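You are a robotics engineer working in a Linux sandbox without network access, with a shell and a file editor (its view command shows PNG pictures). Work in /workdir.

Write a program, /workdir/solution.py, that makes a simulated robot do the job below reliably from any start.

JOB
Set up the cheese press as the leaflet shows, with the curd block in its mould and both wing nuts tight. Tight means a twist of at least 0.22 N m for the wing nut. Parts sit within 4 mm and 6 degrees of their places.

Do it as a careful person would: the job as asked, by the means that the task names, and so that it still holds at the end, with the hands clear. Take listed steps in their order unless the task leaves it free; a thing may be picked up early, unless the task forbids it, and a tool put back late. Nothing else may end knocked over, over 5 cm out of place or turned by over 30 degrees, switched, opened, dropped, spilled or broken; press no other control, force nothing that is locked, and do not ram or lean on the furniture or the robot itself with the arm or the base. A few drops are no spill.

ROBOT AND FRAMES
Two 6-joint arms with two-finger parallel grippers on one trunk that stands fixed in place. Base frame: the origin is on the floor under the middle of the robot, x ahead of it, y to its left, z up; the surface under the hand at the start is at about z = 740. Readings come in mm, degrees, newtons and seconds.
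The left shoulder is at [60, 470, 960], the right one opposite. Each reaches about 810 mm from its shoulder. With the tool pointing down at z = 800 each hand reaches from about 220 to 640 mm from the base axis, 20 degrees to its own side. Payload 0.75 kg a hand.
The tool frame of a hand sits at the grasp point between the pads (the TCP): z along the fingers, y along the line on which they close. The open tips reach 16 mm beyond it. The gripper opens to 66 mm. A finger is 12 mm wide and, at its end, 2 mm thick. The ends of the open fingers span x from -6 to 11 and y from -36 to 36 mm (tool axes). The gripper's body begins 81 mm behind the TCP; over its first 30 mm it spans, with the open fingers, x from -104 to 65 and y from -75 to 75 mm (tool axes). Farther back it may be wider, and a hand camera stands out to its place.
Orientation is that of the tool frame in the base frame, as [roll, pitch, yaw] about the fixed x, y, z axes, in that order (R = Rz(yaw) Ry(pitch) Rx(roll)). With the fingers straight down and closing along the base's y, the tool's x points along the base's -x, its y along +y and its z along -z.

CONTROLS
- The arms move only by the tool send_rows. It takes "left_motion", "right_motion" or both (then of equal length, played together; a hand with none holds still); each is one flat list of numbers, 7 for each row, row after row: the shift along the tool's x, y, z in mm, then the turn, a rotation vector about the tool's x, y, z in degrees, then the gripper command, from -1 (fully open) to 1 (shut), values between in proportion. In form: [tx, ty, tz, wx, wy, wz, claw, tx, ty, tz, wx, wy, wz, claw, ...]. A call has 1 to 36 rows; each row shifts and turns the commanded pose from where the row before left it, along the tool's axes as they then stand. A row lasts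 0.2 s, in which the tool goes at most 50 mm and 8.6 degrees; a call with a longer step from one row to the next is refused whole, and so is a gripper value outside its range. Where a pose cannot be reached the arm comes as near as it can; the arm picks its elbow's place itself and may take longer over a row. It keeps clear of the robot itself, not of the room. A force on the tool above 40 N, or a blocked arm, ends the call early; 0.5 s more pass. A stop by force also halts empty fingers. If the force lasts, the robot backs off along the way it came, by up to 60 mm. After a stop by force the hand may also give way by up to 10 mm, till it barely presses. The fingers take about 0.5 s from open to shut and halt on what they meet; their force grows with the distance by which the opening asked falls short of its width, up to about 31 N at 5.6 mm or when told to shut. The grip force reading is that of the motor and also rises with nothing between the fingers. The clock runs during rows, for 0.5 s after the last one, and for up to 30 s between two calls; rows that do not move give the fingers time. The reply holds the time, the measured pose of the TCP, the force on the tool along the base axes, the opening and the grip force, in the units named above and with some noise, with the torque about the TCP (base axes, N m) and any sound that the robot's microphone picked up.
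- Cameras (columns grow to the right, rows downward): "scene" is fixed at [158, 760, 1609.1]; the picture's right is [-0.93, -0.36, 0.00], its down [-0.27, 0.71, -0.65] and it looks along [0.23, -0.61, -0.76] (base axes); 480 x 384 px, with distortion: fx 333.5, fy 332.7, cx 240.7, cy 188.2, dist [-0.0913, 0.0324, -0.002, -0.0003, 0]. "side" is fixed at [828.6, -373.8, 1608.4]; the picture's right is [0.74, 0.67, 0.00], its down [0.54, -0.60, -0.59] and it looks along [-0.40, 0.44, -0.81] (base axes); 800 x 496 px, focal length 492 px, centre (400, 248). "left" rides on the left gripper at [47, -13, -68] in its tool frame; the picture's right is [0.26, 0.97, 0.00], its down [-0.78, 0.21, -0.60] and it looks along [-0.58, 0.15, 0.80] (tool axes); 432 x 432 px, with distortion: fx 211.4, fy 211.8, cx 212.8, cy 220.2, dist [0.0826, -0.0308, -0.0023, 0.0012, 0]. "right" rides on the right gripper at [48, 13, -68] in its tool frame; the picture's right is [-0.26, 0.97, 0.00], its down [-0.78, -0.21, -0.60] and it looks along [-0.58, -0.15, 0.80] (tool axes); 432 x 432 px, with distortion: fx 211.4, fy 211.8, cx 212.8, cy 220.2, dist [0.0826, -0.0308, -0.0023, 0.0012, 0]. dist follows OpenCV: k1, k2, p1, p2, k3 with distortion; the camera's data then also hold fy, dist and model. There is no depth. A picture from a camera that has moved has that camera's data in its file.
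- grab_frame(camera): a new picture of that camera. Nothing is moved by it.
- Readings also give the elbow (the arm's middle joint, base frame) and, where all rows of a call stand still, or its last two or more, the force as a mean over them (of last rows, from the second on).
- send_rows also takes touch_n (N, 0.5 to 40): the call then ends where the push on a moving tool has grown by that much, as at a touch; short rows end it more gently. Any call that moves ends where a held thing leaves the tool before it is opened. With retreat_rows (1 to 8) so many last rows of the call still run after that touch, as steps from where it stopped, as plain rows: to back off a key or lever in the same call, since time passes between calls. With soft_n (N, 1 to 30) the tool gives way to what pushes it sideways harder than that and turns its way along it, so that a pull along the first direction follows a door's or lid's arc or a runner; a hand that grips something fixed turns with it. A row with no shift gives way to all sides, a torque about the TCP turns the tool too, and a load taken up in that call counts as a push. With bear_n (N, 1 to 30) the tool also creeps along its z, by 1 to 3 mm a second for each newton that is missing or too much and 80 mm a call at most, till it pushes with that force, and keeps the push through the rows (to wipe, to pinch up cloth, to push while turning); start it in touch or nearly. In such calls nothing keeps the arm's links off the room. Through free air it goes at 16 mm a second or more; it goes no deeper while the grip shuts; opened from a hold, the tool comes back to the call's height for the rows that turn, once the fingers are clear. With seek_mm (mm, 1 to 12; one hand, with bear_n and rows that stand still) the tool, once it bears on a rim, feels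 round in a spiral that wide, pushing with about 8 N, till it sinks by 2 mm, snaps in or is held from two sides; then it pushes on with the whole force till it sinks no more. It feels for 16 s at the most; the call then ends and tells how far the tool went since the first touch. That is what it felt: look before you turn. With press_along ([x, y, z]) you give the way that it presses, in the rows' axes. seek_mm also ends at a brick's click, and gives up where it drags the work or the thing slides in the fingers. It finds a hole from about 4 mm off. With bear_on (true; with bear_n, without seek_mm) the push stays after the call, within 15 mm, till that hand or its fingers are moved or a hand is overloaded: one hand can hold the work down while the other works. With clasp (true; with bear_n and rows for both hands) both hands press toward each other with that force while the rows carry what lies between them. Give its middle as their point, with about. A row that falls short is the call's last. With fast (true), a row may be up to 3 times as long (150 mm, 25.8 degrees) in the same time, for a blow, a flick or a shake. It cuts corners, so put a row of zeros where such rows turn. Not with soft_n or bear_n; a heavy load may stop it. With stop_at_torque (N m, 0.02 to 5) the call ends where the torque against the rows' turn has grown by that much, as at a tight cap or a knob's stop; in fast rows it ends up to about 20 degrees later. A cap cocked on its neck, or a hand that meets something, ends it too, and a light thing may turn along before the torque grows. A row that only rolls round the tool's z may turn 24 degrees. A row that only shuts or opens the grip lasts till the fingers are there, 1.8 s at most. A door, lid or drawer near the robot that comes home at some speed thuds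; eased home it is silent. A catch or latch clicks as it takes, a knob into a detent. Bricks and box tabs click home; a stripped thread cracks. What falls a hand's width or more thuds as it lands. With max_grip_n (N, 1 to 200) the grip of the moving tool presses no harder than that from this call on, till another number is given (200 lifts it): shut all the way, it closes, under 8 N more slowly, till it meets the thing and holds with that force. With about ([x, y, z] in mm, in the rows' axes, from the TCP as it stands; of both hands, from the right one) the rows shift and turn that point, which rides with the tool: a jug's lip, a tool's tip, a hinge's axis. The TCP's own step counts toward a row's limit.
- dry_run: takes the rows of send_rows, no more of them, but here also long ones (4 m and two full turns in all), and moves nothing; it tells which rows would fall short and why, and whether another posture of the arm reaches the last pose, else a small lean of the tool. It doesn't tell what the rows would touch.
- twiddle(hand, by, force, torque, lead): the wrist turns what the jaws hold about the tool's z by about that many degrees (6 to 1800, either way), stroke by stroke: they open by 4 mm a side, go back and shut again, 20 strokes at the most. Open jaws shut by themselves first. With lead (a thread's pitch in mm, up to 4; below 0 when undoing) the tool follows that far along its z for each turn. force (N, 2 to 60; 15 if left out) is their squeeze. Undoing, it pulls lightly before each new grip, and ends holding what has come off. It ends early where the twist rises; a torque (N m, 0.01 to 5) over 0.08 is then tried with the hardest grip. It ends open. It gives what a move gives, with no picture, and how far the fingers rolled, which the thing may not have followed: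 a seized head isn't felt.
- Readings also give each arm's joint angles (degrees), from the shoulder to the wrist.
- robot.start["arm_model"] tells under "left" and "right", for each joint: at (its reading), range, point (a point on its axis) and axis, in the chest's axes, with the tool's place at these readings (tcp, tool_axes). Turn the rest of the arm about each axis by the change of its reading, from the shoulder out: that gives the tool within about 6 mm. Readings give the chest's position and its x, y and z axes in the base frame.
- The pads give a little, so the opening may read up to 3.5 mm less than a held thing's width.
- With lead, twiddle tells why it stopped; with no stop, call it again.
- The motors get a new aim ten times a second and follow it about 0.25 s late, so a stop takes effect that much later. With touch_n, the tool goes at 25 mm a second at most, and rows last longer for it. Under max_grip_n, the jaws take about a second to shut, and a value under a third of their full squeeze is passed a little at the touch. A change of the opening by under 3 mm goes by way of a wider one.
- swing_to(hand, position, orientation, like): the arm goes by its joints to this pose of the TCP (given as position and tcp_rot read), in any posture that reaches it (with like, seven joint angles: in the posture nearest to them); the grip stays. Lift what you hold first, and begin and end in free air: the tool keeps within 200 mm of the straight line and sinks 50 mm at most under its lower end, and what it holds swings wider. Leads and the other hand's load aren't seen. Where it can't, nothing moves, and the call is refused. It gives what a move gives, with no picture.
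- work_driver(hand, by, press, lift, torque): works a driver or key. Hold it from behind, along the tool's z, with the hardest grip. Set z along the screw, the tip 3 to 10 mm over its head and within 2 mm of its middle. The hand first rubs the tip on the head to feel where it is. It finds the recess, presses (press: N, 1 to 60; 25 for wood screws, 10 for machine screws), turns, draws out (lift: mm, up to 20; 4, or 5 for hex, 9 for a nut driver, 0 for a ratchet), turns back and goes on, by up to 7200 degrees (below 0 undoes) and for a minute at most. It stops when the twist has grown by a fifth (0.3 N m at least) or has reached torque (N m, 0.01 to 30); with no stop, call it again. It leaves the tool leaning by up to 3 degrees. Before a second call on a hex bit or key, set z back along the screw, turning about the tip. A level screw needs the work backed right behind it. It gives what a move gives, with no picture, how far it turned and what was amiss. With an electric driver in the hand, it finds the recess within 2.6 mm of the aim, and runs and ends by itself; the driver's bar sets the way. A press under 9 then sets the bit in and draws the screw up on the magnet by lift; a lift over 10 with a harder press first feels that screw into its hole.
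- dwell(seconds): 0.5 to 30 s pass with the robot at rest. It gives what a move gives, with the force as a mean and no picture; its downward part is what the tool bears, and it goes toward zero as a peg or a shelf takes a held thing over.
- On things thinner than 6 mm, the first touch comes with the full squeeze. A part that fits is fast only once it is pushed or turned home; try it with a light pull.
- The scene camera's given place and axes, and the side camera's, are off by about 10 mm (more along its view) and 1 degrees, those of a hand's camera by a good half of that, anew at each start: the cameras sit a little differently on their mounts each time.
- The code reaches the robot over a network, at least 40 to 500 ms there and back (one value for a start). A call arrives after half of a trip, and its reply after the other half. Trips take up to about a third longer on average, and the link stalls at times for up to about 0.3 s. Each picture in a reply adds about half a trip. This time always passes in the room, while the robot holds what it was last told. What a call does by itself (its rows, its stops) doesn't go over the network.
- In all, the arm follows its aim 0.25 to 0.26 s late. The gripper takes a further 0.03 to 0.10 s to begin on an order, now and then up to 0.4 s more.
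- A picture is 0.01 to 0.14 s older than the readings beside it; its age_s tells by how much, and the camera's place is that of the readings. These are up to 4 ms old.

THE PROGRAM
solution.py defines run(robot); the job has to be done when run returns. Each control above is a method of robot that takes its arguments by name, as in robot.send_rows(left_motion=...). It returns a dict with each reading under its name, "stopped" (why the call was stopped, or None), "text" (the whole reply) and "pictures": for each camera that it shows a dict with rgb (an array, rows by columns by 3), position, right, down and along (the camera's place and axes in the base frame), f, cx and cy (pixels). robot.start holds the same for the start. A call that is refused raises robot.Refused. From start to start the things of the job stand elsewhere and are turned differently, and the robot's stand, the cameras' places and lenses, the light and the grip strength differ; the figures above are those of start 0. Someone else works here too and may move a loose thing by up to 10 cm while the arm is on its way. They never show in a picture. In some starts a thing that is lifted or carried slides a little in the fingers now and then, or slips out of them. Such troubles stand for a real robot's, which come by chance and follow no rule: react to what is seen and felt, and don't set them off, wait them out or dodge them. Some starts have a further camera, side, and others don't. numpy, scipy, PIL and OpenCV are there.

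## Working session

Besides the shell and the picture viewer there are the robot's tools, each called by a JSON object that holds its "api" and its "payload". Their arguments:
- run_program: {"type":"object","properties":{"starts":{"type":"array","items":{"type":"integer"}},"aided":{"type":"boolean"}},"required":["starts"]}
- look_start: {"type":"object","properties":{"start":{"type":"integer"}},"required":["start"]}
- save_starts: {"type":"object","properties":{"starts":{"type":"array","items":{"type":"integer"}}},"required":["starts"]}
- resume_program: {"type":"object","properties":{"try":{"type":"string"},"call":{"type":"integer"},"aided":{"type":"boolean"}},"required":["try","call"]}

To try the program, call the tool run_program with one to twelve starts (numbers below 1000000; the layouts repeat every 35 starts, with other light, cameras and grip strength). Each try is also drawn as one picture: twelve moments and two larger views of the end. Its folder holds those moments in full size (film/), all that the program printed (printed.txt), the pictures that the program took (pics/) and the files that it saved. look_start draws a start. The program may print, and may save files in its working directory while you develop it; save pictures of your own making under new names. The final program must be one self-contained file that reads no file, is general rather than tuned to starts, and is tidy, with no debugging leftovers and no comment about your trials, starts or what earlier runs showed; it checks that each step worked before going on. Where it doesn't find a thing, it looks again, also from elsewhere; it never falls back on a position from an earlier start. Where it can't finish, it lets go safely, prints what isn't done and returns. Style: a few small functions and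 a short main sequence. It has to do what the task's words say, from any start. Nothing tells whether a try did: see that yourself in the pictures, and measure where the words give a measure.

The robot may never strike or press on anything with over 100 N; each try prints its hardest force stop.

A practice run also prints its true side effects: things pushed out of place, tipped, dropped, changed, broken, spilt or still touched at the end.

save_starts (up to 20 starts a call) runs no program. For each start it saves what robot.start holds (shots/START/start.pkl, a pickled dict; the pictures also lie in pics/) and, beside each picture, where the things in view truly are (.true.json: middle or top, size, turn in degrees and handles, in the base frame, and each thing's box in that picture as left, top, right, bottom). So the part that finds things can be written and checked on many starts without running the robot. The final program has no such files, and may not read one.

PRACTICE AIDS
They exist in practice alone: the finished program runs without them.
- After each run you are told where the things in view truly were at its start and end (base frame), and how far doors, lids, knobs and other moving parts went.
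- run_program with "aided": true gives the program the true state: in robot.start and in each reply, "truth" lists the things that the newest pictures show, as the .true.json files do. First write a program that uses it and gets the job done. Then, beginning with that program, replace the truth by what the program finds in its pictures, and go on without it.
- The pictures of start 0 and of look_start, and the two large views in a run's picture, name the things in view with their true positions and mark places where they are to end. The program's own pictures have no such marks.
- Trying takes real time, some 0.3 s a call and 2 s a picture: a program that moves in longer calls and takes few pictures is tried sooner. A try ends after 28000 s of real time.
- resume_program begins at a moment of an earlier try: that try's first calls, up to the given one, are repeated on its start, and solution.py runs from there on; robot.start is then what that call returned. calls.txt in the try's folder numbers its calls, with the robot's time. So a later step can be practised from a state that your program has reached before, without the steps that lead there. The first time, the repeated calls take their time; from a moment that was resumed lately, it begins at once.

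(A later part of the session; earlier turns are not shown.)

```bash
cd /workdir; ls -la . dev runs; cat dev/lib0.py
```

```text
.:
total 40
drwxr-xr-x  8 agent agent 4096 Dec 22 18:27 .
drwxr-xr-x 22 root  root  4096 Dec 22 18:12 ..
drwxr-xr-x  2 agent agent 4096 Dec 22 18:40 dev
drwxr-xr-x  2 agent agent 4096 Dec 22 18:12 pics
drwxr-xr-x  6 agent agent 4096 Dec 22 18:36 runs
drwxr-xr-x 37 agent agent 4096 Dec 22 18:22 shots
-rw-r--r--  1 agent agent 2408 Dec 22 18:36 solution.py
drwxr-xr-x  3 agent agent 4096 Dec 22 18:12 start0
drwxr-xr-x  2 agent agent 4096 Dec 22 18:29 view

dev:
total 136
drwxr-xr-x 2 agent agent  4096 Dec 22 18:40 .
drwxr-xr-x 8 agent agent  4096 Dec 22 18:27 ..
-rw-r--r-- 1 agent agent  1915 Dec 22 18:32 basefit.pkl
-rw-r--r-- 1 agent agent  2020 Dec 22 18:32 basefit2.pkl
-rw-r--r-- 1 agent agent   682 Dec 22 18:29 crop.py
-rw-r--r-- 1 agent agent  1932 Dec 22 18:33 kin0.py
-rw-r--r-- 1 agent agent  1817 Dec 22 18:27 lib0.py
-rw-r--r-- 1 agent agent   643 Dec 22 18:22 montage.py
-rw-r--r-- 1 agent agent 11531 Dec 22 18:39 mount.pkl
-rw-r--r-- 1 agent agent 14798 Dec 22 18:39 mount2.pkl
-rw-r--r-- 1 agent agent 21395 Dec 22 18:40 obs0.pkl
-rw-r--r-- 1 agent agent   835 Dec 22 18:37 pics.py
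-rw-r--r-- 1 agent agent  1292 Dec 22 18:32 t1.py
-rw-r--r-- 1 agent agent  1607 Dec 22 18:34 t2.py
-rw-r--r-- 1 agent agent   920 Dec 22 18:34 t3.py
-rw-r--r-- 1 agent agent  1146 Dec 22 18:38 t4.py
-rw-r--r-- 1 agent agent  1528 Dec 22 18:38 t5.py
-rw-r--r-- 1 agent agent  2072 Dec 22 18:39 t6.py
-rw-r--r-- 1 agent agent  2306 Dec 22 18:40 t7.py
-rw-r--r-- 1 agent agent  1618 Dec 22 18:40 t8.py
-rw-r--r-- 1 agent agent   667 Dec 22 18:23 truth.py
-rw-r--r-- 1 agent agent  8757 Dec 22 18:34 vis0.py

runs:
total 24
drwxr-xr-x 6 agent agent 4096 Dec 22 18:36 .
drwxr-xr-x 8 agent agent 4096 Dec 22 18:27 ..
drwxr-xr-x 4 agent agent 4096 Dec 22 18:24 003_start0
drwxr-xr-x 4 agent agent 4096 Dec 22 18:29 004_start0
drwxr-xr-x 4 agent agent 4096 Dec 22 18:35 005_start0
drwxr-xr-x 4 agent agent 4096 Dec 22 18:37 006_start0
import numpy as np, pickle
from scipy.spatial.transform import Rotation as Rot
def pose(r,h):
    return np.array(r[h+'_position'],float), Rot.from_euler('xyz',r[h+'_tcp_rot'],degrees=True).as_matrix()
def rows_to(p0,R0,p1,R1,claw,step=40,turn=8):
    w=Rot.from_matrix(R0.T@R1).as_rotvec()
    n=int(max(1,np.ceil(np.linalg.norm(p1-p0)/step),np.ceil(np.degrees(np.linalg.norm(w))/turn)))
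    rows=[];R=R0
    for i in range(n):
        rows+=list(R.T@(p1-p0)/n)+list(np.degrees(w)/n)+[claw]
        R=R@Rot.from_rotvec(w/n).as_matrix()
    return [float(x) for x in rows]
def down(yaw,pitch=0):
    return Rot.from_euler('z',yaw,degrees=True).as_matrix()@Rot.from_euler('y',-pitch,degrees=True).as_matrix()@np.diag([-1.,1,-1])
class Bot:
    def __init__(s,robot):
        s.robot=robot; s.r=robot.start; s.log=[]; s.cmd={h:pose(s.r,h) for h in ('left','right')}; s.claw={'left':-1,'right':-1}
    def go(s,h,p,R=None,claw=None,step=40,quiet=False,hold=0,**kw):
        if claw is not None: s.claw[h]=claw
        p=np.array(p,float); p0,R0=s.cmd[h]; R=R0 if R is None else R
        s.r=r=s.robot.send_rows(**{h+'_motion':rows_to(p0,R0,p,R,s.claw[h],step)+[0,0,0,0,0,0,s.claw[h]]*hold},**kw)
        s.cmd[h]=(p,R)
        q,Q=pose(r,h)
        extra=[l for l in r['text'].split('\n') if not l.startswith(('left_','right_','chest','t:')) and 'joints allow' not in l]
        if not quiet: print(h,'t',r['t'],'cmd',p.round(1),'err',(q-p).round(1),np.degrees(Rot.from_matrix(Q@R.T).as_rotvec()).round(1),'F',r[h+'_wrist_force'],'w',r[h+'_grip_width'],r[h+'_grasp_force'],r['stopped'],extra)
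        s.log.append(dict(r,cmd=(h,p,R)))
        return r
    def shot(s,h):
        g=s.robot.grab_frame(camera=h); s.log.append(dict(g,reading=s.r,hand=h)); return g
    def save(s): pickle.dump(s.log,open('log.pkl','wb'))
```

```bash
cd /workdir; cat dev/vis0.py; cat dev/kin0.py; cat dev/t7.py
```

```text
import numpy as np, cv2, pickle
from scipy.spatial import ConvexHull
from scipy.spatial.transform import Rotation as Rot
from scipy.ndimage import map_coordinates
inv=np.linalg.inv
def frame(p=(0,0,0),yaw=0.,R=None):
    T=np.eye(4); T[:3,3]=p; T[:3,:3]=Rot.from_euler('z',yaw,degrees=True).as_matrix() if R is None else R; return T
def twist(x): return frame(x[:3],R=Rot.from_rotvec(x[3:],degrees=True).as_matrix())
def untwist(T): return np.r_[T[:3,3],Rot.from_matrix(T[:3,:3]).as_rotvec(degrees=True)]
def apply(T,P): return np.asarray(P)@T[:3,:3].T+T[:3,3]
def box(lx,ly,z0,z1,x=0,y=0): return np.array([[x+a*lx/2,y+b*ly/2,z] for z in (z0,z1) for a,b in ((-1,-1),(1,-1),(1,1),(-1,1))],float)
def ring(d,z,x=0,y=0,n=24):
    a=np.arange(n)*2*np.pi/n; return np.c_[x+d/2*np.cos(a),y+d/2*np.sin(a),np.full(n,z)]
def cyl(d,z0,z1,x=0,y=0,n=24,d1=None): return np.r_[ring(d,z0,x,y,n),ring(d1 or d,z1,x,y,n)]
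class Shape:
    def __init__(s,solids,lines=(),step=3.,blank=()):
        s.planes=[];E=[]
        for k,pts in enumerate(list(solids)+list(blank)):
            h=ConvexHull(pts); s.planes.append(np.unique(h.equations.round(6),axis=0))
            if k>=len(solids): continue
            for i,tri in enumerate(h.simplices):
                for j in h.neighbors[i]:
                    n1,n2=h.equations[i,:3],h.equations[j,:3]
                    if j>i and n1@n2<.9999:
                        a,b=np.intersect1d(tri,h.simplices[j]); E.append((pts[a],pts[b],n1,n2))
        for L in lines:
            for a,b in zip(L,np.roll(L,1,0)): E.append((a,b,(0,0,1),(0,0,-1)))
        S=[]
        for a,b,n1,n2 in E:
            l=np.linalg.norm(b-a); n=max(1,round(l/step))
            S+=[(a+(b-a)*(i+.5)/n,(b-a)/l,n1,n2) for i in range(n)]
        s.P,s.D,s.N1,s.N2=np.array(S,float).transpose(1,0,2)
        s.crease=(s.N1*s.N2).sum(1)<.8
    def hides(s,P,eye):
        hid=np.zeros(len(P),bool)
        for pl in s.planes:
            a=P@pl[:,:3].T+pl[:,3]+.15; b=pl[:,:3]@eye+pl[:,3]+.15
            t=a/np.where(abs(a-b)<1e-9,1e-9,a-b)
            hid|=~((a>0)&(b>0)).any(1)&(np.where(a>0,t,0).max(1)<np.where(b>0,t,1).min(1))
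        return hid
    def outline(s,eye):
        f1=((eye-s.P)*s.N1).sum(1)>0; f2=((eye-s.P)*s.N2).sum(1)>0
        i=np.flatnonzero((f1^f2)|(f1&f2&s.crease))
        return i[~s.hides(s.P[i],eye)]
class View:
    def __init__(s,pic):
        s.pic=pic; s.rgb=pic['rgb']; s.T=frame(pic['position'],R=Rot.from_matrix(np.c_[pic['right'],pic['down'],pic['along']]).as_matrix())
        s.f=np.array([pic['f'],pic.get('fy',pic['f'])]); s.c=np.array([pic['cx'],pic['cy']]); s.k=np.array(pic.get('dist',np.zeros(5)),float)
        l=cv2.GaussianBlur(s.rgb.astype(np.float32),(0,0),.7)/130
        s.feat=np.dstack([l.mean(2)*.7,(l[...,0]-l[...,1])*2.5,(l[...,:2].mean(2)-l[...,2])*1.5])
        s.dark=cv2.dilate((cv2.morphologyEx((s.rgb.max(2)<115).astype(np.uint8)&(np.ptp(s.rgb,axis=2)<28).astype(np.uint8),cv2.MORPH_OPEN,np.ones((9,9)))),np.ones((7,7)))
    def px(s,Pc):
        x,y=(Pc[:,:2]/np.maximum(Pc[:,2:],1)).T; r=np.minimum(x*x+y*y,3); k1,k2,p1,p2,k3=s.k
        g=1+r*(k1+r*(k2+r*k3))
        return np.c_[x*g+2*p1*x*y+p2*(r+2*x*x),y*g+p1*(r+2*y*y)+2*p2*x*y]*s.f+s.c+OFF
    def rays(s,uv):
        K=np.array([[s.f[0],0,s.c[0]+OFF],[0,s.f[1],s.c[1]+OFF],[0,0,1]])
        return np.c_[cv2.undistortPoints(np.array(uv,float).reshape(-1,1,2),K,s.k)[:,0],np.ones(len(uv))]
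    def inside(s,uv,m=3): return (uv>m).all(1)&(uv<np.array(s.rgb.shape[1::-1])-1-m).all(1)
    def sample(s,uv): return cv2.remap(s.feat,uv.astype(np.float32),None,cv2.INTER_CUBIC,borderMode=cv2.BORDER_REPLICATE)
OFF=0.
def points(v,shape,T,usedark=True):
    i=shape.outline(inv(T)[:3,3]); uv=v.px(apply(T,shape.P[i]))
    ok=v.inside(uv)&(apply(T,shape.P[i])[:,2]>10)
    i,uv=i[ok],uv[ok]
    if usedark:
        ok=v.dark[uv[:,1].round().astype(int),uv[:,0].round().astype(int)]==0; i,uv=i[ok],uv[ok]
    d=v.px(apply(T,shape.P[i]+.1*shape.D[i]))-uv
    n=d[:,::-1]*[1,-1]/np.linalg.norm(d,axis=1,keepdims=True)
    return i,uv,n
def edges(v,uv,n,L):
    t=np.arange(-L-1,L+1.01,.5); F=v.sample(uv[:,None]+t[None,:,None]*n[:,None])
    g=np.linalg.norm(F[:,2:]-F[:,:-2],axis=2); t=t[1:-1]
    peak=(g[:,1:-1]>=g[:,2:])&(g[:,1:-1]>g[:,:-2])
    sc=peak*np.sqrt(g[:,1:-1])*np.exp(-(t[1:-1]/L)**2)
    j=sc.argmax(1)+1; r=np.arange(len(j)); a,b,c=g[r,j-1],g[r,j],g[r,j+1]
    return t[j]+.25*np.clip((a-c)/np.minimum(a-2*b+c,-1e-6),-1,1), np.clip(b/.12,0,1)**2*(sc.max(1)>0)
def fit(v,shape,T,sig=(30,30,30,10,10,10),Ls=(12,8,6,4,3,2,2),usedark=True):
    T0=T;W=np.diag(1/np.array(sig,float)**2)
    for L in Ls:
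        i,uv,n=points(v,shape,T,usedark); off,w=edges(v,uv,n,L); goal=uv+off[:,None]*n
        for it in range(4):
            uv=v.px(apply(T,shape.P[i])); r=((goal-uv)*n).sum(1)
            J=np.array([((v.px(apply(T@twist(e*.01),shape.P[i]))-uv)*n).sum(1)/.01 for e in np.eye(6)]).T
            ww=w/(1+(r/(.25*L))**2)/(.5*L)**2
            H=J.T@(J*ww[:,None])
            T=T@twist(np.linalg.solve(H+W,J.T@(ww*r)-W@untwist(inv(T0)@T)))
    return T,(w*(abs(r)<1)).sum()/len(r),inv(H+W)
def draw(v,items,s=3,rot=True):
    im=cv2.resize(v.rgb[...,::-1],None,fx=s,fy=s,interpolation=cv2.INTER_CUBIC)
    for shape,T,col in items:
        i,uv,n=points(v,shape,T,False)
        for u in uv: cv2.circle(im,tuple((((u+.5)*s-.5)*8).round().astype(int).tolist()),6,col,-1,cv2.LINE_AA,3)
    return cv2.rotate(im,cv2.ROTATE_180) if rot else im
def shots(run):
    out=[]
    for e in pickle.load(open(f'/workdir/runs/{run}/log.pkl','rb')):
        if 'hand' in e: out.append((View(e['pictures'][e['hand']]),e))
    return out
from scipy.spatial import cKDTree
def search(v,shape,T,span=24,step=4,yaws=(-6,-3,0,3,6),top=4,usedark=True):
    i,uv,n=points(v,shape,T,usedark); sel=slice(None,None,max(1,len(i)//150)); i,n=i[sel],n[sel]
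    f=cv2.GaussianBlur(v.feat,(0,0),1.5); gx,gy=cv2.Sobel(f,-1,1,0)/8,cv2.Sobel(f,-1,0,1)/8
    out=[]
    for a in yaws:
        for x in np.arange(-span,span+1,step):
            for y in np.arange(-span,span+1,step):
                C=T@frame((x,y,0),a); uv=v.px(apply(C,shape.P[i])); u,w=np.clip(uv.round().astype(int),0,431).T
                g=np.linalg.norm(gx[w,u]*n[:,:1]+gy[w,u]*n[:,1:],axis=1)*(1-v.dark[w,u])*v.inside(uv)
                out.append((np.minimum(g,.05).mean(),C))
    out.sort(key=lambda t:-t[0]); return [c for _,c in out[:top]]
def acquire(v,shape,T,**k):
    return max((fit(v,shape,C,sig=(10,10,10,3,3,3),Ls=(8,6,4,3,2,2)) for C in search(v,shape,T,**k)),key=lambda r:r[1])
def geometry(make,p,views,Ts,Ls=(6,4,4,3,3,2,2),sig=2.,usedark=True,psig=(20,20,20,5,5,5)):
    keys=list(p); p0=dict(p); p=dict(p); Ts=list(Ts); T0=list(Ts); m=len(keys)
    for L in Ls:
        sh=make(**p); dP=[]
        for k in keys:
            s2=make(**{**p,k:p[k]+.003}); j=cKDTree(s2.P).query(sh.P)[1]; d=(s2.P[j]-sh.P)/.003; d[np.linalg.norm(d,axis=1)>5]=0; dP.append(d)
        N=m+6*len(views); H=np.zeros((N,N)); g=np.zeros(N)
        H[:m,:m]=np.eye(m)/sig**2; g[:m]=[(p0[k]-p[k])/sig**2 for k in keys]; qs=[]
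        for a,(v,T) in enumerate(zip(views,Ts)):
            i,uv,n=points(v,sh,T,usedark); r,w=edges(v,uv,n,L); J=np.zeros((len(i),N))
            for b in range(m): J[:,b]=((v.px(apply(T,sh.P[i]+.01*dP[b][i]))-uv)*n).sum(1)/.01
            for b,e in enumerate(np.eye(6)): J[:,m+6*a+b]=((v.px(apply(T@twist(e*.01),sh.P[i]))-uv)*n).sum(1)/.01
            ww=w/(1+(r/(.3*L))**2); H+=J.T@(J*ww[:,None]); g+=J.T@(ww*r); qs.append((w*(abs(r)<1)).mean())
            s=slice(m+6*a,m+6*a+6); W=np.diag(1/np.array(psig,float)**2); H[s,s]+=W; g[s]-=W@untwist(inv(T0[a])@T)
        x=np.linalg.solve(H,g)
        for b,k in enumerate(keys): p[k]+=x[b]
        Ts=[T@twist(x[m+6*a:m+6*a+6]) for a,T in enumerate(Ts)]
    sd=np.sqrt(np.diag(inv(H))[:m])
    print({k:f'{p[k]:.2f}+-{s:.2f}' for k,s in zip(keys,sd)},np.round(qs,2))
    return p,Ts
def rbox(lx,ly,z0,z1,c,x=0,y=0):
    return np.r_[box(lx-2*c,ly-2*c,z0,z1,x,y),box(lx,ly-2*c,z0+c,z1-c,x,y),box(lx-2*c,ly,z0+c,z1-c,x,y)]
def mosaic(ims,n,f='/workdir/view/a.png'):
    ims=list(ims)
    while len(ims)%n: ims.append(ims[0]*0)
    cv2.imwrite(f,np.vstack([np.hstack(ims[i:i+n]) for i in range(0,len(ims),n)]))
def zoom(v,items,size=400,margin=10):
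    uv=np.vstack([points(v,s,T,False)[1] for s,T,c in items]); c=(uv.min(0)+uv.max(0))/2; r=np.ptp(uv,axis=0).max()/2+margin; s=size/2/r
    M=np.array([[-s,0,size/2+s*c[0]],[0,-s,size/2+s*c[1]]])
    im=cv2.warpAffine(v.rgb[...,::-1].copy(),M,(size,size),flags=cv2.INTER_CUBIC)
    for shape,T,col in items:
        for u in points(v,shape,T,False)[1]: cv2.circle(im,tuple(((M@np.r_[u,1])*8).round().astype(int).tolist()),6,col,-1,cv2.LINE_AA,3)
    return im
import sys; sys.path.insert(0,'/workdir/dev')
from vis0 import *
J=[0,1,3,4,5,6]
def readpose(r,h): return frame(r[h+'_position'],R=Rot.from_euler('xyz',r[h+'_tcp_rot'],degrees=True).as_matrix())
class Kin:
    def __init__(s,start,h):
        m=start['arm_model'][h]; C=frame(start['chest position'],R=np.array(start['chest axes']).T)
        s.at=np.array(m['at'])[J]; s.point=apply(C,np.array(m['point'])[J]); s.axis=np.array(m['axis'])[J]@C[:3,:3].T
        s.axis/=np.linalg.norm(s.axis,axis=1,keepdims=True)
        s.tool=C@frame(m['tcp'],R=Rot.from_matrix(np.array(m['tool_axes']).T).as_matrix())
    def fk(s,q,full=False):
        T=np.eye(4); P=[];A=[]
        for R,p,a in zip(Rot.from_rotvec(s.axis*(q-s.at)[:,None],degrees=True).as_matrix(),s.point,s.axis):
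            P.append(apply(T,p));A.append(T[:3,:3]@a); T=T@frame(p-R@p,R=R)
        return (T@s.tool,np.array(P),np.array(A)) if full else T@s.tool
    def ik(s,T,q):
        q=np.array(q,float)
        for i in range(20):
            F,P,A=s.fk(q,True); Jm=np.r_[np.radians(np.cross(A,F[:3,3]-P)).T,A.T]
            e=np.r_[T[:3,3]-F[:3,3],Rot.from_matrix(T[:3,:3]@F[:3,:3].T).as_rotvec(degrees=True)]
            q+=np.linalg.solve(Jm.T@Jm+1e-4*np.eye(6),Jm.T@e)
            if abs(e).max()<1e-3: break
        return q
if __name__=='__main__':
    np.set_printoptions(suppress=True,linewidth=200)
    st=pickle.load(open('shots/0/start.pkl','rb')); K={h:Kin(st,h) for h in ('left','right')}
    prev={}
    for n,e in enumerate(pickle.load(open('runs/004_start0/log.pkl','rb'))):
        if 'cmd' not in e: continue
        h,p,R=e['cmd']; q=np.array(e[h+'_joint angles'])[J]; k=K[h]
        qr=k.ik(readpose(e,h),q); qc=k.ik(frame(p,R=R),q)
        if h in prev and (n<32 or n>58 and n<80 and n%2 or n>86): print(h[0],'dcmd',(qc-prev[h][0]).round(2),'dq',(qr-prev[h][1]).round(2),'err',(qr-qc).round(2),'fk',abs(qr-q).max().round(2))
        prev[h]=qc,qr
import sys; sys.path.insert(0,'dev')
from kin0 import *
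from scipy.optimize import least_squares
np.set_printoptions(suppress=True,linewidth=200)
def base():
    h,gx,gy,gl,gm,gh,gt=32,57,34.4,23,18.6,56.8,3.7;z=h+1.5;G=[]
    for a in (1,-1):
        for b in (1,-1):
            pr=[(0,z),(-gt,z),(-gt,gh-5),(-.7,gh),(0,gh)]
            G.append(np.array([(a*x,b*(gy+u),w) for u,w in pr for x in (gx,gx-gl)]))
            G.append(np.array([(a*(gx+u),b*y,w) for u,w in pr for y in (gy,gy-gm)]))
    return Shape([box(247.6,147.8,3.6,h),box(143.7,103.3,h,h+2.3),cyl(7.8,h,175,88),cyl(7.8,h,175,-88),cyl(14.7,h,h+6.8,88,n=6),cyl(14.7,h,h+6.8,-88,n=6)]+G,step=2.5)
t=3.3
O={'base':(base(),frame((501,44,740),8)),
'grid':(Shape([box(104,58,0,12)],[ring(4.8,12,i*13.4,j*17.1,8) for i in range(-3,4) for j in (-1,0,1)],step=2),frame((525,228,740),-131)),
'mould':(Shape([box(104,t,0,50,0,29-t/2),box(104,t,0,50,0,t/2-29),box(t,58-2*t,0,50,52-t/2),box(t,58-2*t,0,50,t/2-52)],step=2),frame((450,363,740),28)),
'block':(Shape([box(94,48,0,12.6),box(62.6,22.1,12.6,40)],step=2),frame((301,-108,740),-159)),
'bar':(Shape([box(220,36,0,18)],[ring(10,18,88),ring(10,18,-88)],step=2),frame((376,-235,740),-2)),
'sl1':(Shape([cyl(22,0,20)],[ring(9.5,20)],step=1),frame((551,-316,740),0)),
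'curd':(Shape([rbox(92,46,0,40,1)],step=2),frame((459,534,752),130))}
if __name__=='__main__':
    S=shots('004_start0'); obs=[]
    for k,(v,e) in enumerate(S[:27]):
        a=(-2,-8,0,5.3,2.2,-2.2) if e['hand']=='right' else (-1,-2,-4,-3.3,2.8,3.2)
        C=frame(v.T[:3,3]+a[:3],R=twist(np.array(a,float))[:3,:3]@v.T[:3,:3])
        for name,(sh,W) in O.items():
            T=inv(C)@W; ud=name!='sl1'
            if T[2,3]<20 or np.linalg.norm(T[:3,3])>380: continue
            n=len(points(v,sh,T,ud)[0]); n0=len(sh.outline(inv(T)[:3,3]))
            if n<.55*n0: continue
            T,q,Cov=max((fit(v,sh,c,sig=(10,10,10,3,3,3),Ls=(8,6,4,3,2,2) if ud else (4,3,2,2),usedark=ud) for c in search(v,sh,T,usedark=ud,step=3,top=5)),key=lambda r:r[1])
            print(k,e['hand'],name,round(float(q),2),untwist(inv(W)@C@T).round(1))
            if q>.55: obs.append((k,e['hand'],name,T,Cov,readpose(e['reading'],e['hand']),np.array(e['reading'][e['hand']+'_joint angles'])[J]))
    pickle.dump(obs,open('dev/obs0.pkl','wb'))
```

```bash
cd /workdir; cat dev/t8.py; cat dev/t5.py; cat dev/t6.py; cat dev/truth.py; cat dev/pics.py; cat solution.py | tail -60
```

```text
import sys; sys.path.insert(0,'dev')
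from t7 import *
obs=pickle.load(open('dev/obs0.pkl','rb')); x,T0=pickle.load(open('dev/mount2.pkl','rb')); M=x[10:].reshape(-1,6)
st=pickle.load(open('shots/0/start.pkl','rb')); K={h:Kin(st,h) for h in ('left','right')}
mount={h:inv(twist(M[i])@T0[i]) for i,h in enumerate(('left','right'))}
names=list(O)
def model(h,q,Tr,par):
    k=K[h]; F,P,A=k.fk(q,True)
    tq=np.array([np.cross(c-P,[0,0,-1])*m for c,m in ((P[2]*.5+P[1]*.5,.8),(P[2]*.5+P[4]*.5,.8),(F[:3,3]*.4+P[4]*.6,.9))]); tq[0,2:]=0; tq[1,3:]=0
    tau=(tq.sum(0)*A).sum(1)/100
    return k.fk(q+par[:6]+par[6:12]*tau)@inv(F)@Tr@twist(par[12:18])
def run(sd,label):
    def res(x,show=False):
        out=[x[:36]/np.tile(sd,2)]; W={}
        for i,n in enumerate(names):
            d=x[36+3*i:39+3*i]; W[n]=O[n][1]@frame((d[0],d[1],0),d[2]); out.append(d/[.3,.3,.3 if n!='sl1' else 30])
        for k,h,n,T,Cov,Tr,q in obs:
            C=model(h,q,Tr,x[:18] if h=='left' else x[18:36])@mount[h]
            r=untwist(inv(T)@inv(C)@W[n]); Cv=Cov*4+np.diag([.5,.5,.5,.2,.2,.2])**2
            out.append(np.linalg.solve(np.linalg.cholesky(Cv),r))
            if show: print(k,h[0],n,r.round(1))
        return np.concatenate(out)
    r=least_squares(res,np.zeros(36+3*len(names)),loss='soft_l1')
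    print(label,'cost',r.cost.round(1)); print(r.x[:18].round(2)); print(r.x[18:36].round(2)); return res,r.x
e=1e-3
run(np.r_[[3]*6,[e]*6,[e]*6],'offsets')
run(np.r_[[3]*6,[e]*6,[e]*3,[3]*3],'offsets+toolrot')
run(np.r_[[3]*6,[1]*6,[e]*3,[.3]*3],'offsets+sag')
res,x=run(np.r_[[3]*6,[1]*6,[5]*3,[3]*3],'all'); res(x,True)
import sys; sys.path.insert(0,'dev')
from t4 import *
import itertools
V=[];T0=[]
for s in range(35):
    d=pickle.load(open(f'shots/{s}/start.pkl','rb'))
    for h in ('left','right'):
        v=View(d['pictures'][h]); V.append(v); T0.append(inv(v.T)@readpose(d,h))
p=dict(xa=-4,xb=6,xf=-16,xo=20,yo=12,xt=0,yt=1,dy=0)
def coarse(v,sh,T):
    i,uv,n=points(v,sh,T,False); n=n*np.repeat([1,-1,-1,-1,1,1],[25,6,25]*2)[:,None]
    L=cv2.GaussianBlur(np.log(v.rgb.max(2)+20.).astype(np.float32),(0,0),2); best=(-9,)
    G=np.array(list(itertools.product(np.arange(-14,15,1.),np.arange(-14,15,1.),np.arange(-18,19,2.))))
    uv=v.px((apply(T,sh.P)[None]+G[:,None]).reshape(-1,3)).reshape(len(G),-1,2).astype(np.float32)
    f=lambda u:cv2.remap(L,u.astype(np.float32),None,cv2.INTER_LINEAR,borderMode=cv2.BORDER_REPLICATE)
    sc=(f(uv+2*n)-f(uv-2*n)).mean(1); k=abs(sc).argmax()
    return frame(G[k])@T,sc[k]
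sh=make(**p)
for it in range(2):
    R=[coarse(v,sh,T) for v,T in zip(V,T0)]; Ts=[r[0] for r in R]; print(np.round([r[1] for r in R],2)[:20])
    import vis0
    p,Ts=geometry(make,p,V,Ts,Ls=(8,6,4,4,3,2,2),sig=5,usedark=False,psig=(10,10,10,.5,.5,.5))
    D=np.array([untwist(inv(a)@b) for a,b in zip(T0,Ts)]); print('mean',D.mean(0).round(2),'sd',D.std(0).round(2))
    sh=make(**p)
print(D[:8].round(1))
E=np.array([(b-a)[:3,3] for a,b in zip(T0,Ts)]); print('cam frame mean',E.mean(0),E.std(0))
mosaic([draw(V[k],[(sh,Ts[k],(0,255,0))],1.1,)[:330] for k in range(8)],4)
pickle.dump((p,Ts),open('dev/mount.pkl','wb'))
import sys; sys.path.insert(0,'dev')
from t4 import *
from scipy.optimize import least_squares
p,Ts=pickle.load(open('dev/mount.pkl','rb'))
V=[];T0=[];obs=[]
def collect(v,T,w,k,skip=()):
    sh=make(**p,w=w); seg=np.repeat(np.arange(6),[25,6,25]*2)
    T,q,_=fit(v,sh,T,sig=(3,3,3,1,1,1),Ls=(8,6,4,3,2),usedark=False)
    i,uv,n=points(v,sh,T,False); r,wt=edges(v,uv,n,3); ok=(wt>.9)&(abs(r)<2)&(sh.P[i,2]>-22)&~np.isin(seg[i],skip)&((sh.P[i,2]<14)|(seg[i]%3==1))
    obs.append((k,w,seg[i][ok],v.rays((uv+r[:,None]*n)[ok]))); return q
for s in range(35):
    d=pickle.load(open(f'shots/{s}/start.pkl','rb'))
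    for h in ('left','right'):
        v=View(d['pictures'][h]); T0.append(inv(v.T)@readpose(d,h)); collect(v,Ts[len(T0)-1],d[h+'_grip_width'],len(T0)-1)
S=shots('004_start0')
for k in (26,27,28): print(S[k][1]['reading']['left_grip_width'],collect(S[k][0],Ts[0],S[k][1]['reading']['left_grip_width'],0,skip=() if k<28 else (0,1,3,4)))
def res(x):
    xa,xb,xf,xo,yo,yt,dy,zt,yf,zb=x[:10]; M=x[10:].reshape(-1,6); out=[(M/[3,3,6,.5,.5,.5]).ravel()]
    for k,w,seg,rays in obs:
        T=twist(M[k])@T0[k]; L=[]
        for sg in (1,-1):
            y=w/2+dy
            L+=[((xa,sg*y,zt),(xf,sg*(y+yf),-24)),((xa,sg*y,zt),(xb,sg*y,zb)),((xb,sg*(y+yt),zb),(xo,sg*(y+yo),-24))]
        L=apply(T,np.array(L)); n=np.cross(L[:,0],L[:,1]); n/=np.linalg.norm(n[:,:2],axis=1,keepdims=True)
        out.append((rays*n[seg]).sum(1)*211/.5*(3 if k==0 else 1))
    return np.concatenate(out)
x0=np.r_[-4,6,-12,20,10,0,0,16,0,16,np.zeros(420)]
import scipy.sparse as sp
rows=[np.c_[np.zeros((420,10)),np.eye(420)]]
for k,w,seg,rays in obs:
    r=np.zeros((len(seg),430)); r[:,:10]=1; r[:,10+6*k:16+6*k]=1; rows.append(r)
r=least_squares(res,x0,jac_sparsity=sp.csr_matrix(np.vstack(rows)),loss='soft_l1',x_scale='jac',max_nfev=60)
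print(dict(zip('xa xb xf xo yo yt dy zt yf zb'.split(),r.x[:10].round(2)))); M=r.x[10:].reshape(-1,6); print(M.mean(0).round(2),M.std(0).round(2),M[:2].round(2),np.median(abs(r.fun[420:]))*.5)
pickle.dump((r.x,T0),open('dev/mount2.pkl','wb'))
import json,glob
def truth(s):
    T=[]
    for f in glob.glob(f'/workdir/shots/{s}/pics/*.true.json'):
        for t in json.load(open(f))['things']:
            if not any(u['name']==t['name'] and u['centre']==t['centre'] for u in T): T.append(t)
    return sorted(T,key=lambda t:t['name'])
if __name__=='__main__':
  sizes={}
  for s in range(35):
    T=truth(s)
    print(s,' | '.join(f"{t['name'].split()[0][:4]+t['name'].split()[-1][:2]} {t['centre'][0]:.0f},{t['centre'][1]:.0f},{t['yaw']:.0f}"+(f" T{t['tilt']}" if t['tilt'] else '') for t in T))
    for t in T: sizes.setdefault(t['name'],set()).add((tuple(t['size']),tuple(t['foot_top_z'])))
  print(sizes)
import cv2,numpy as np,glob,sys
run=glob.glob(f'/workdir/runs/{sys.argv[1]}*')[0]
fs=[f for f in sorted(glob.glob(run+'/pics/*.png'),key=lambda f:int(f.split('/')[-1].split('_')[0])) if ('left' in f or 'right' in f) and '/000_' not in f]
sel=eval(sys.argv[2]) if len(sys.argv)>2 else range(len(fs)); n=int(sys.argv[3]) if len(sys.argv)>3 else 4; s=float(sys.argv[4]) if len(sys.argv)>4 else 1
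ims=[]
for k in sel:
    if k>=len(fs): break
    f=fs[k]; i=cv2.resize(cv2.rotate(cv2.imread(f),cv2.ROTATE_180),None,fx=s,fy=s,interpolation=cv2.INTER_CUBIC if s>1 else cv2.INTER_AREA); cv2.putText(i,f'{k}:'+f.split('/')[-1][:-4],(5,i.shape[0]-8),0,.6,(0,0,255),2); ims.append(i)
while len(ims)%n: ims.append(ims[0]*0)
cv2.imwrite('/workdir/view/a.png',np.vstack([np.hstack(ims[i:i+n]) for i in range(0,len(ims),n)])); print(len(fs),'pics')
import numpy as np, pickle
from scipy.spatial.transform import Rotation as Rot
def pose(r,h):
    return np.array(r[h+'_position'],float), Rot.from_euler('xyz',r[h+'_tcp_rot'],degrees=True).as_matrix()
def rows_to(p0,R0,p1,R1,claw,step=40,turn=8):
    w=Rot.from_matrix(R0.T@R1).as_rotvec()
    n=int(max(1,np.ceil(np.linalg.norm(p1-p0)/step),np.ceil(np.degrees(np.linalg.norm(w))/turn)))
    rows=[];R=R0
    for i in range(n):
        rows+=list(R.T@(p1-p0)/n)+list(np.degrees(w)/n)+[claw]
        R=R@Rot.from_rotvec(w/n).as_matrix()
    return [float(x) for x in rows]
def down(yaw,pitch=0):
    return Rot.from_euler('z',yaw,degrees=True).as_matrix()@Rot.from_euler('y',-pitch,degrees=True).as_matrix()@np.diag([-1.,1,-1])
class Bot:
    def __init__(s,robot):
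        s.robot=robot; s.r=robot.start; s.log=[]; s.cmd={h:pose(s.r,h) for h in ('left','right')}; s.claw={'left':-1,'right':-1}
    def go(s,h,p,R=None,claw=None,step=40,quiet=False,hold=0,**kw):
        if claw is not None: s.claw[h]=claw
        p=np.array(p,float); p0,R0=s.cmd[h]; R=R0 if R is None else R
        s.r=r=s.robot.send_rows(**{h+'_motion':rows_to(p0,R0,p,R,s.claw[h],step)+[0,0,0,0,0,0,s.claw[h]]*hold},**kw)
        s.cmd[h]=(p,R)
        q,Q=pose(r,h)
        extra=[l for l in r['text'].split('\n') if not l.startswith(('left_','right_','chest','t:')) and 'joints allow' not in l]
        if not quiet: print(h,'t',r['t'],'cmd',p.round(1),'err',(q-p).round(1),np.degrees(Rot.from_matrix(Q@R.T).as_rotvec()).round(1),'F',r[h+'_wrist_force'],'w',r[h+'_grip_width'],r[h+'_grasp_force'],r['stopped'],extra)
        s.log.append(dict(r,cmd=(h,p,R)))
        return r
    def shot(s,h):
        g=s.robot.grab_frame(camera=h); s.log.append(dict(g,reading=s.r,hand=h)); return g
    def save(s): pickle.dump(s.log,open('log.pkl','wb'))
def run(robot):
    b=Bot(robot)
    b.go('left',[300,400,1000],down(0))
    h='right'
    b.go(h,[350,-60,980],down(55,25))
    b.go(h,[385,0,850],down(55,25),hold=2); b.shot(h)
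    b.go(h,[408,33,850],hold=2); b.shot(h)
    b.go(h,[408,33,850],claw=1,hold=4); b.shot(h)
    for k in range(1,9):
        r=b.go(h,[408-6*k,33-16*k,850],step=6,hold=2); b.shot(h); print([ (t['centre'],t['yaw'],t['tilt']) for t in b.log[-1]['truth'] if t['name']=='press base'])
    b.go(h,b.cmd[h][0],claw=-1,hold=4)
    b.go(h,b.cmd[h][0]+[-20,-30,30]);b.go(h,b.cmd[h][0]+[0,0,120]); b.shot(h)
    b.save()
```

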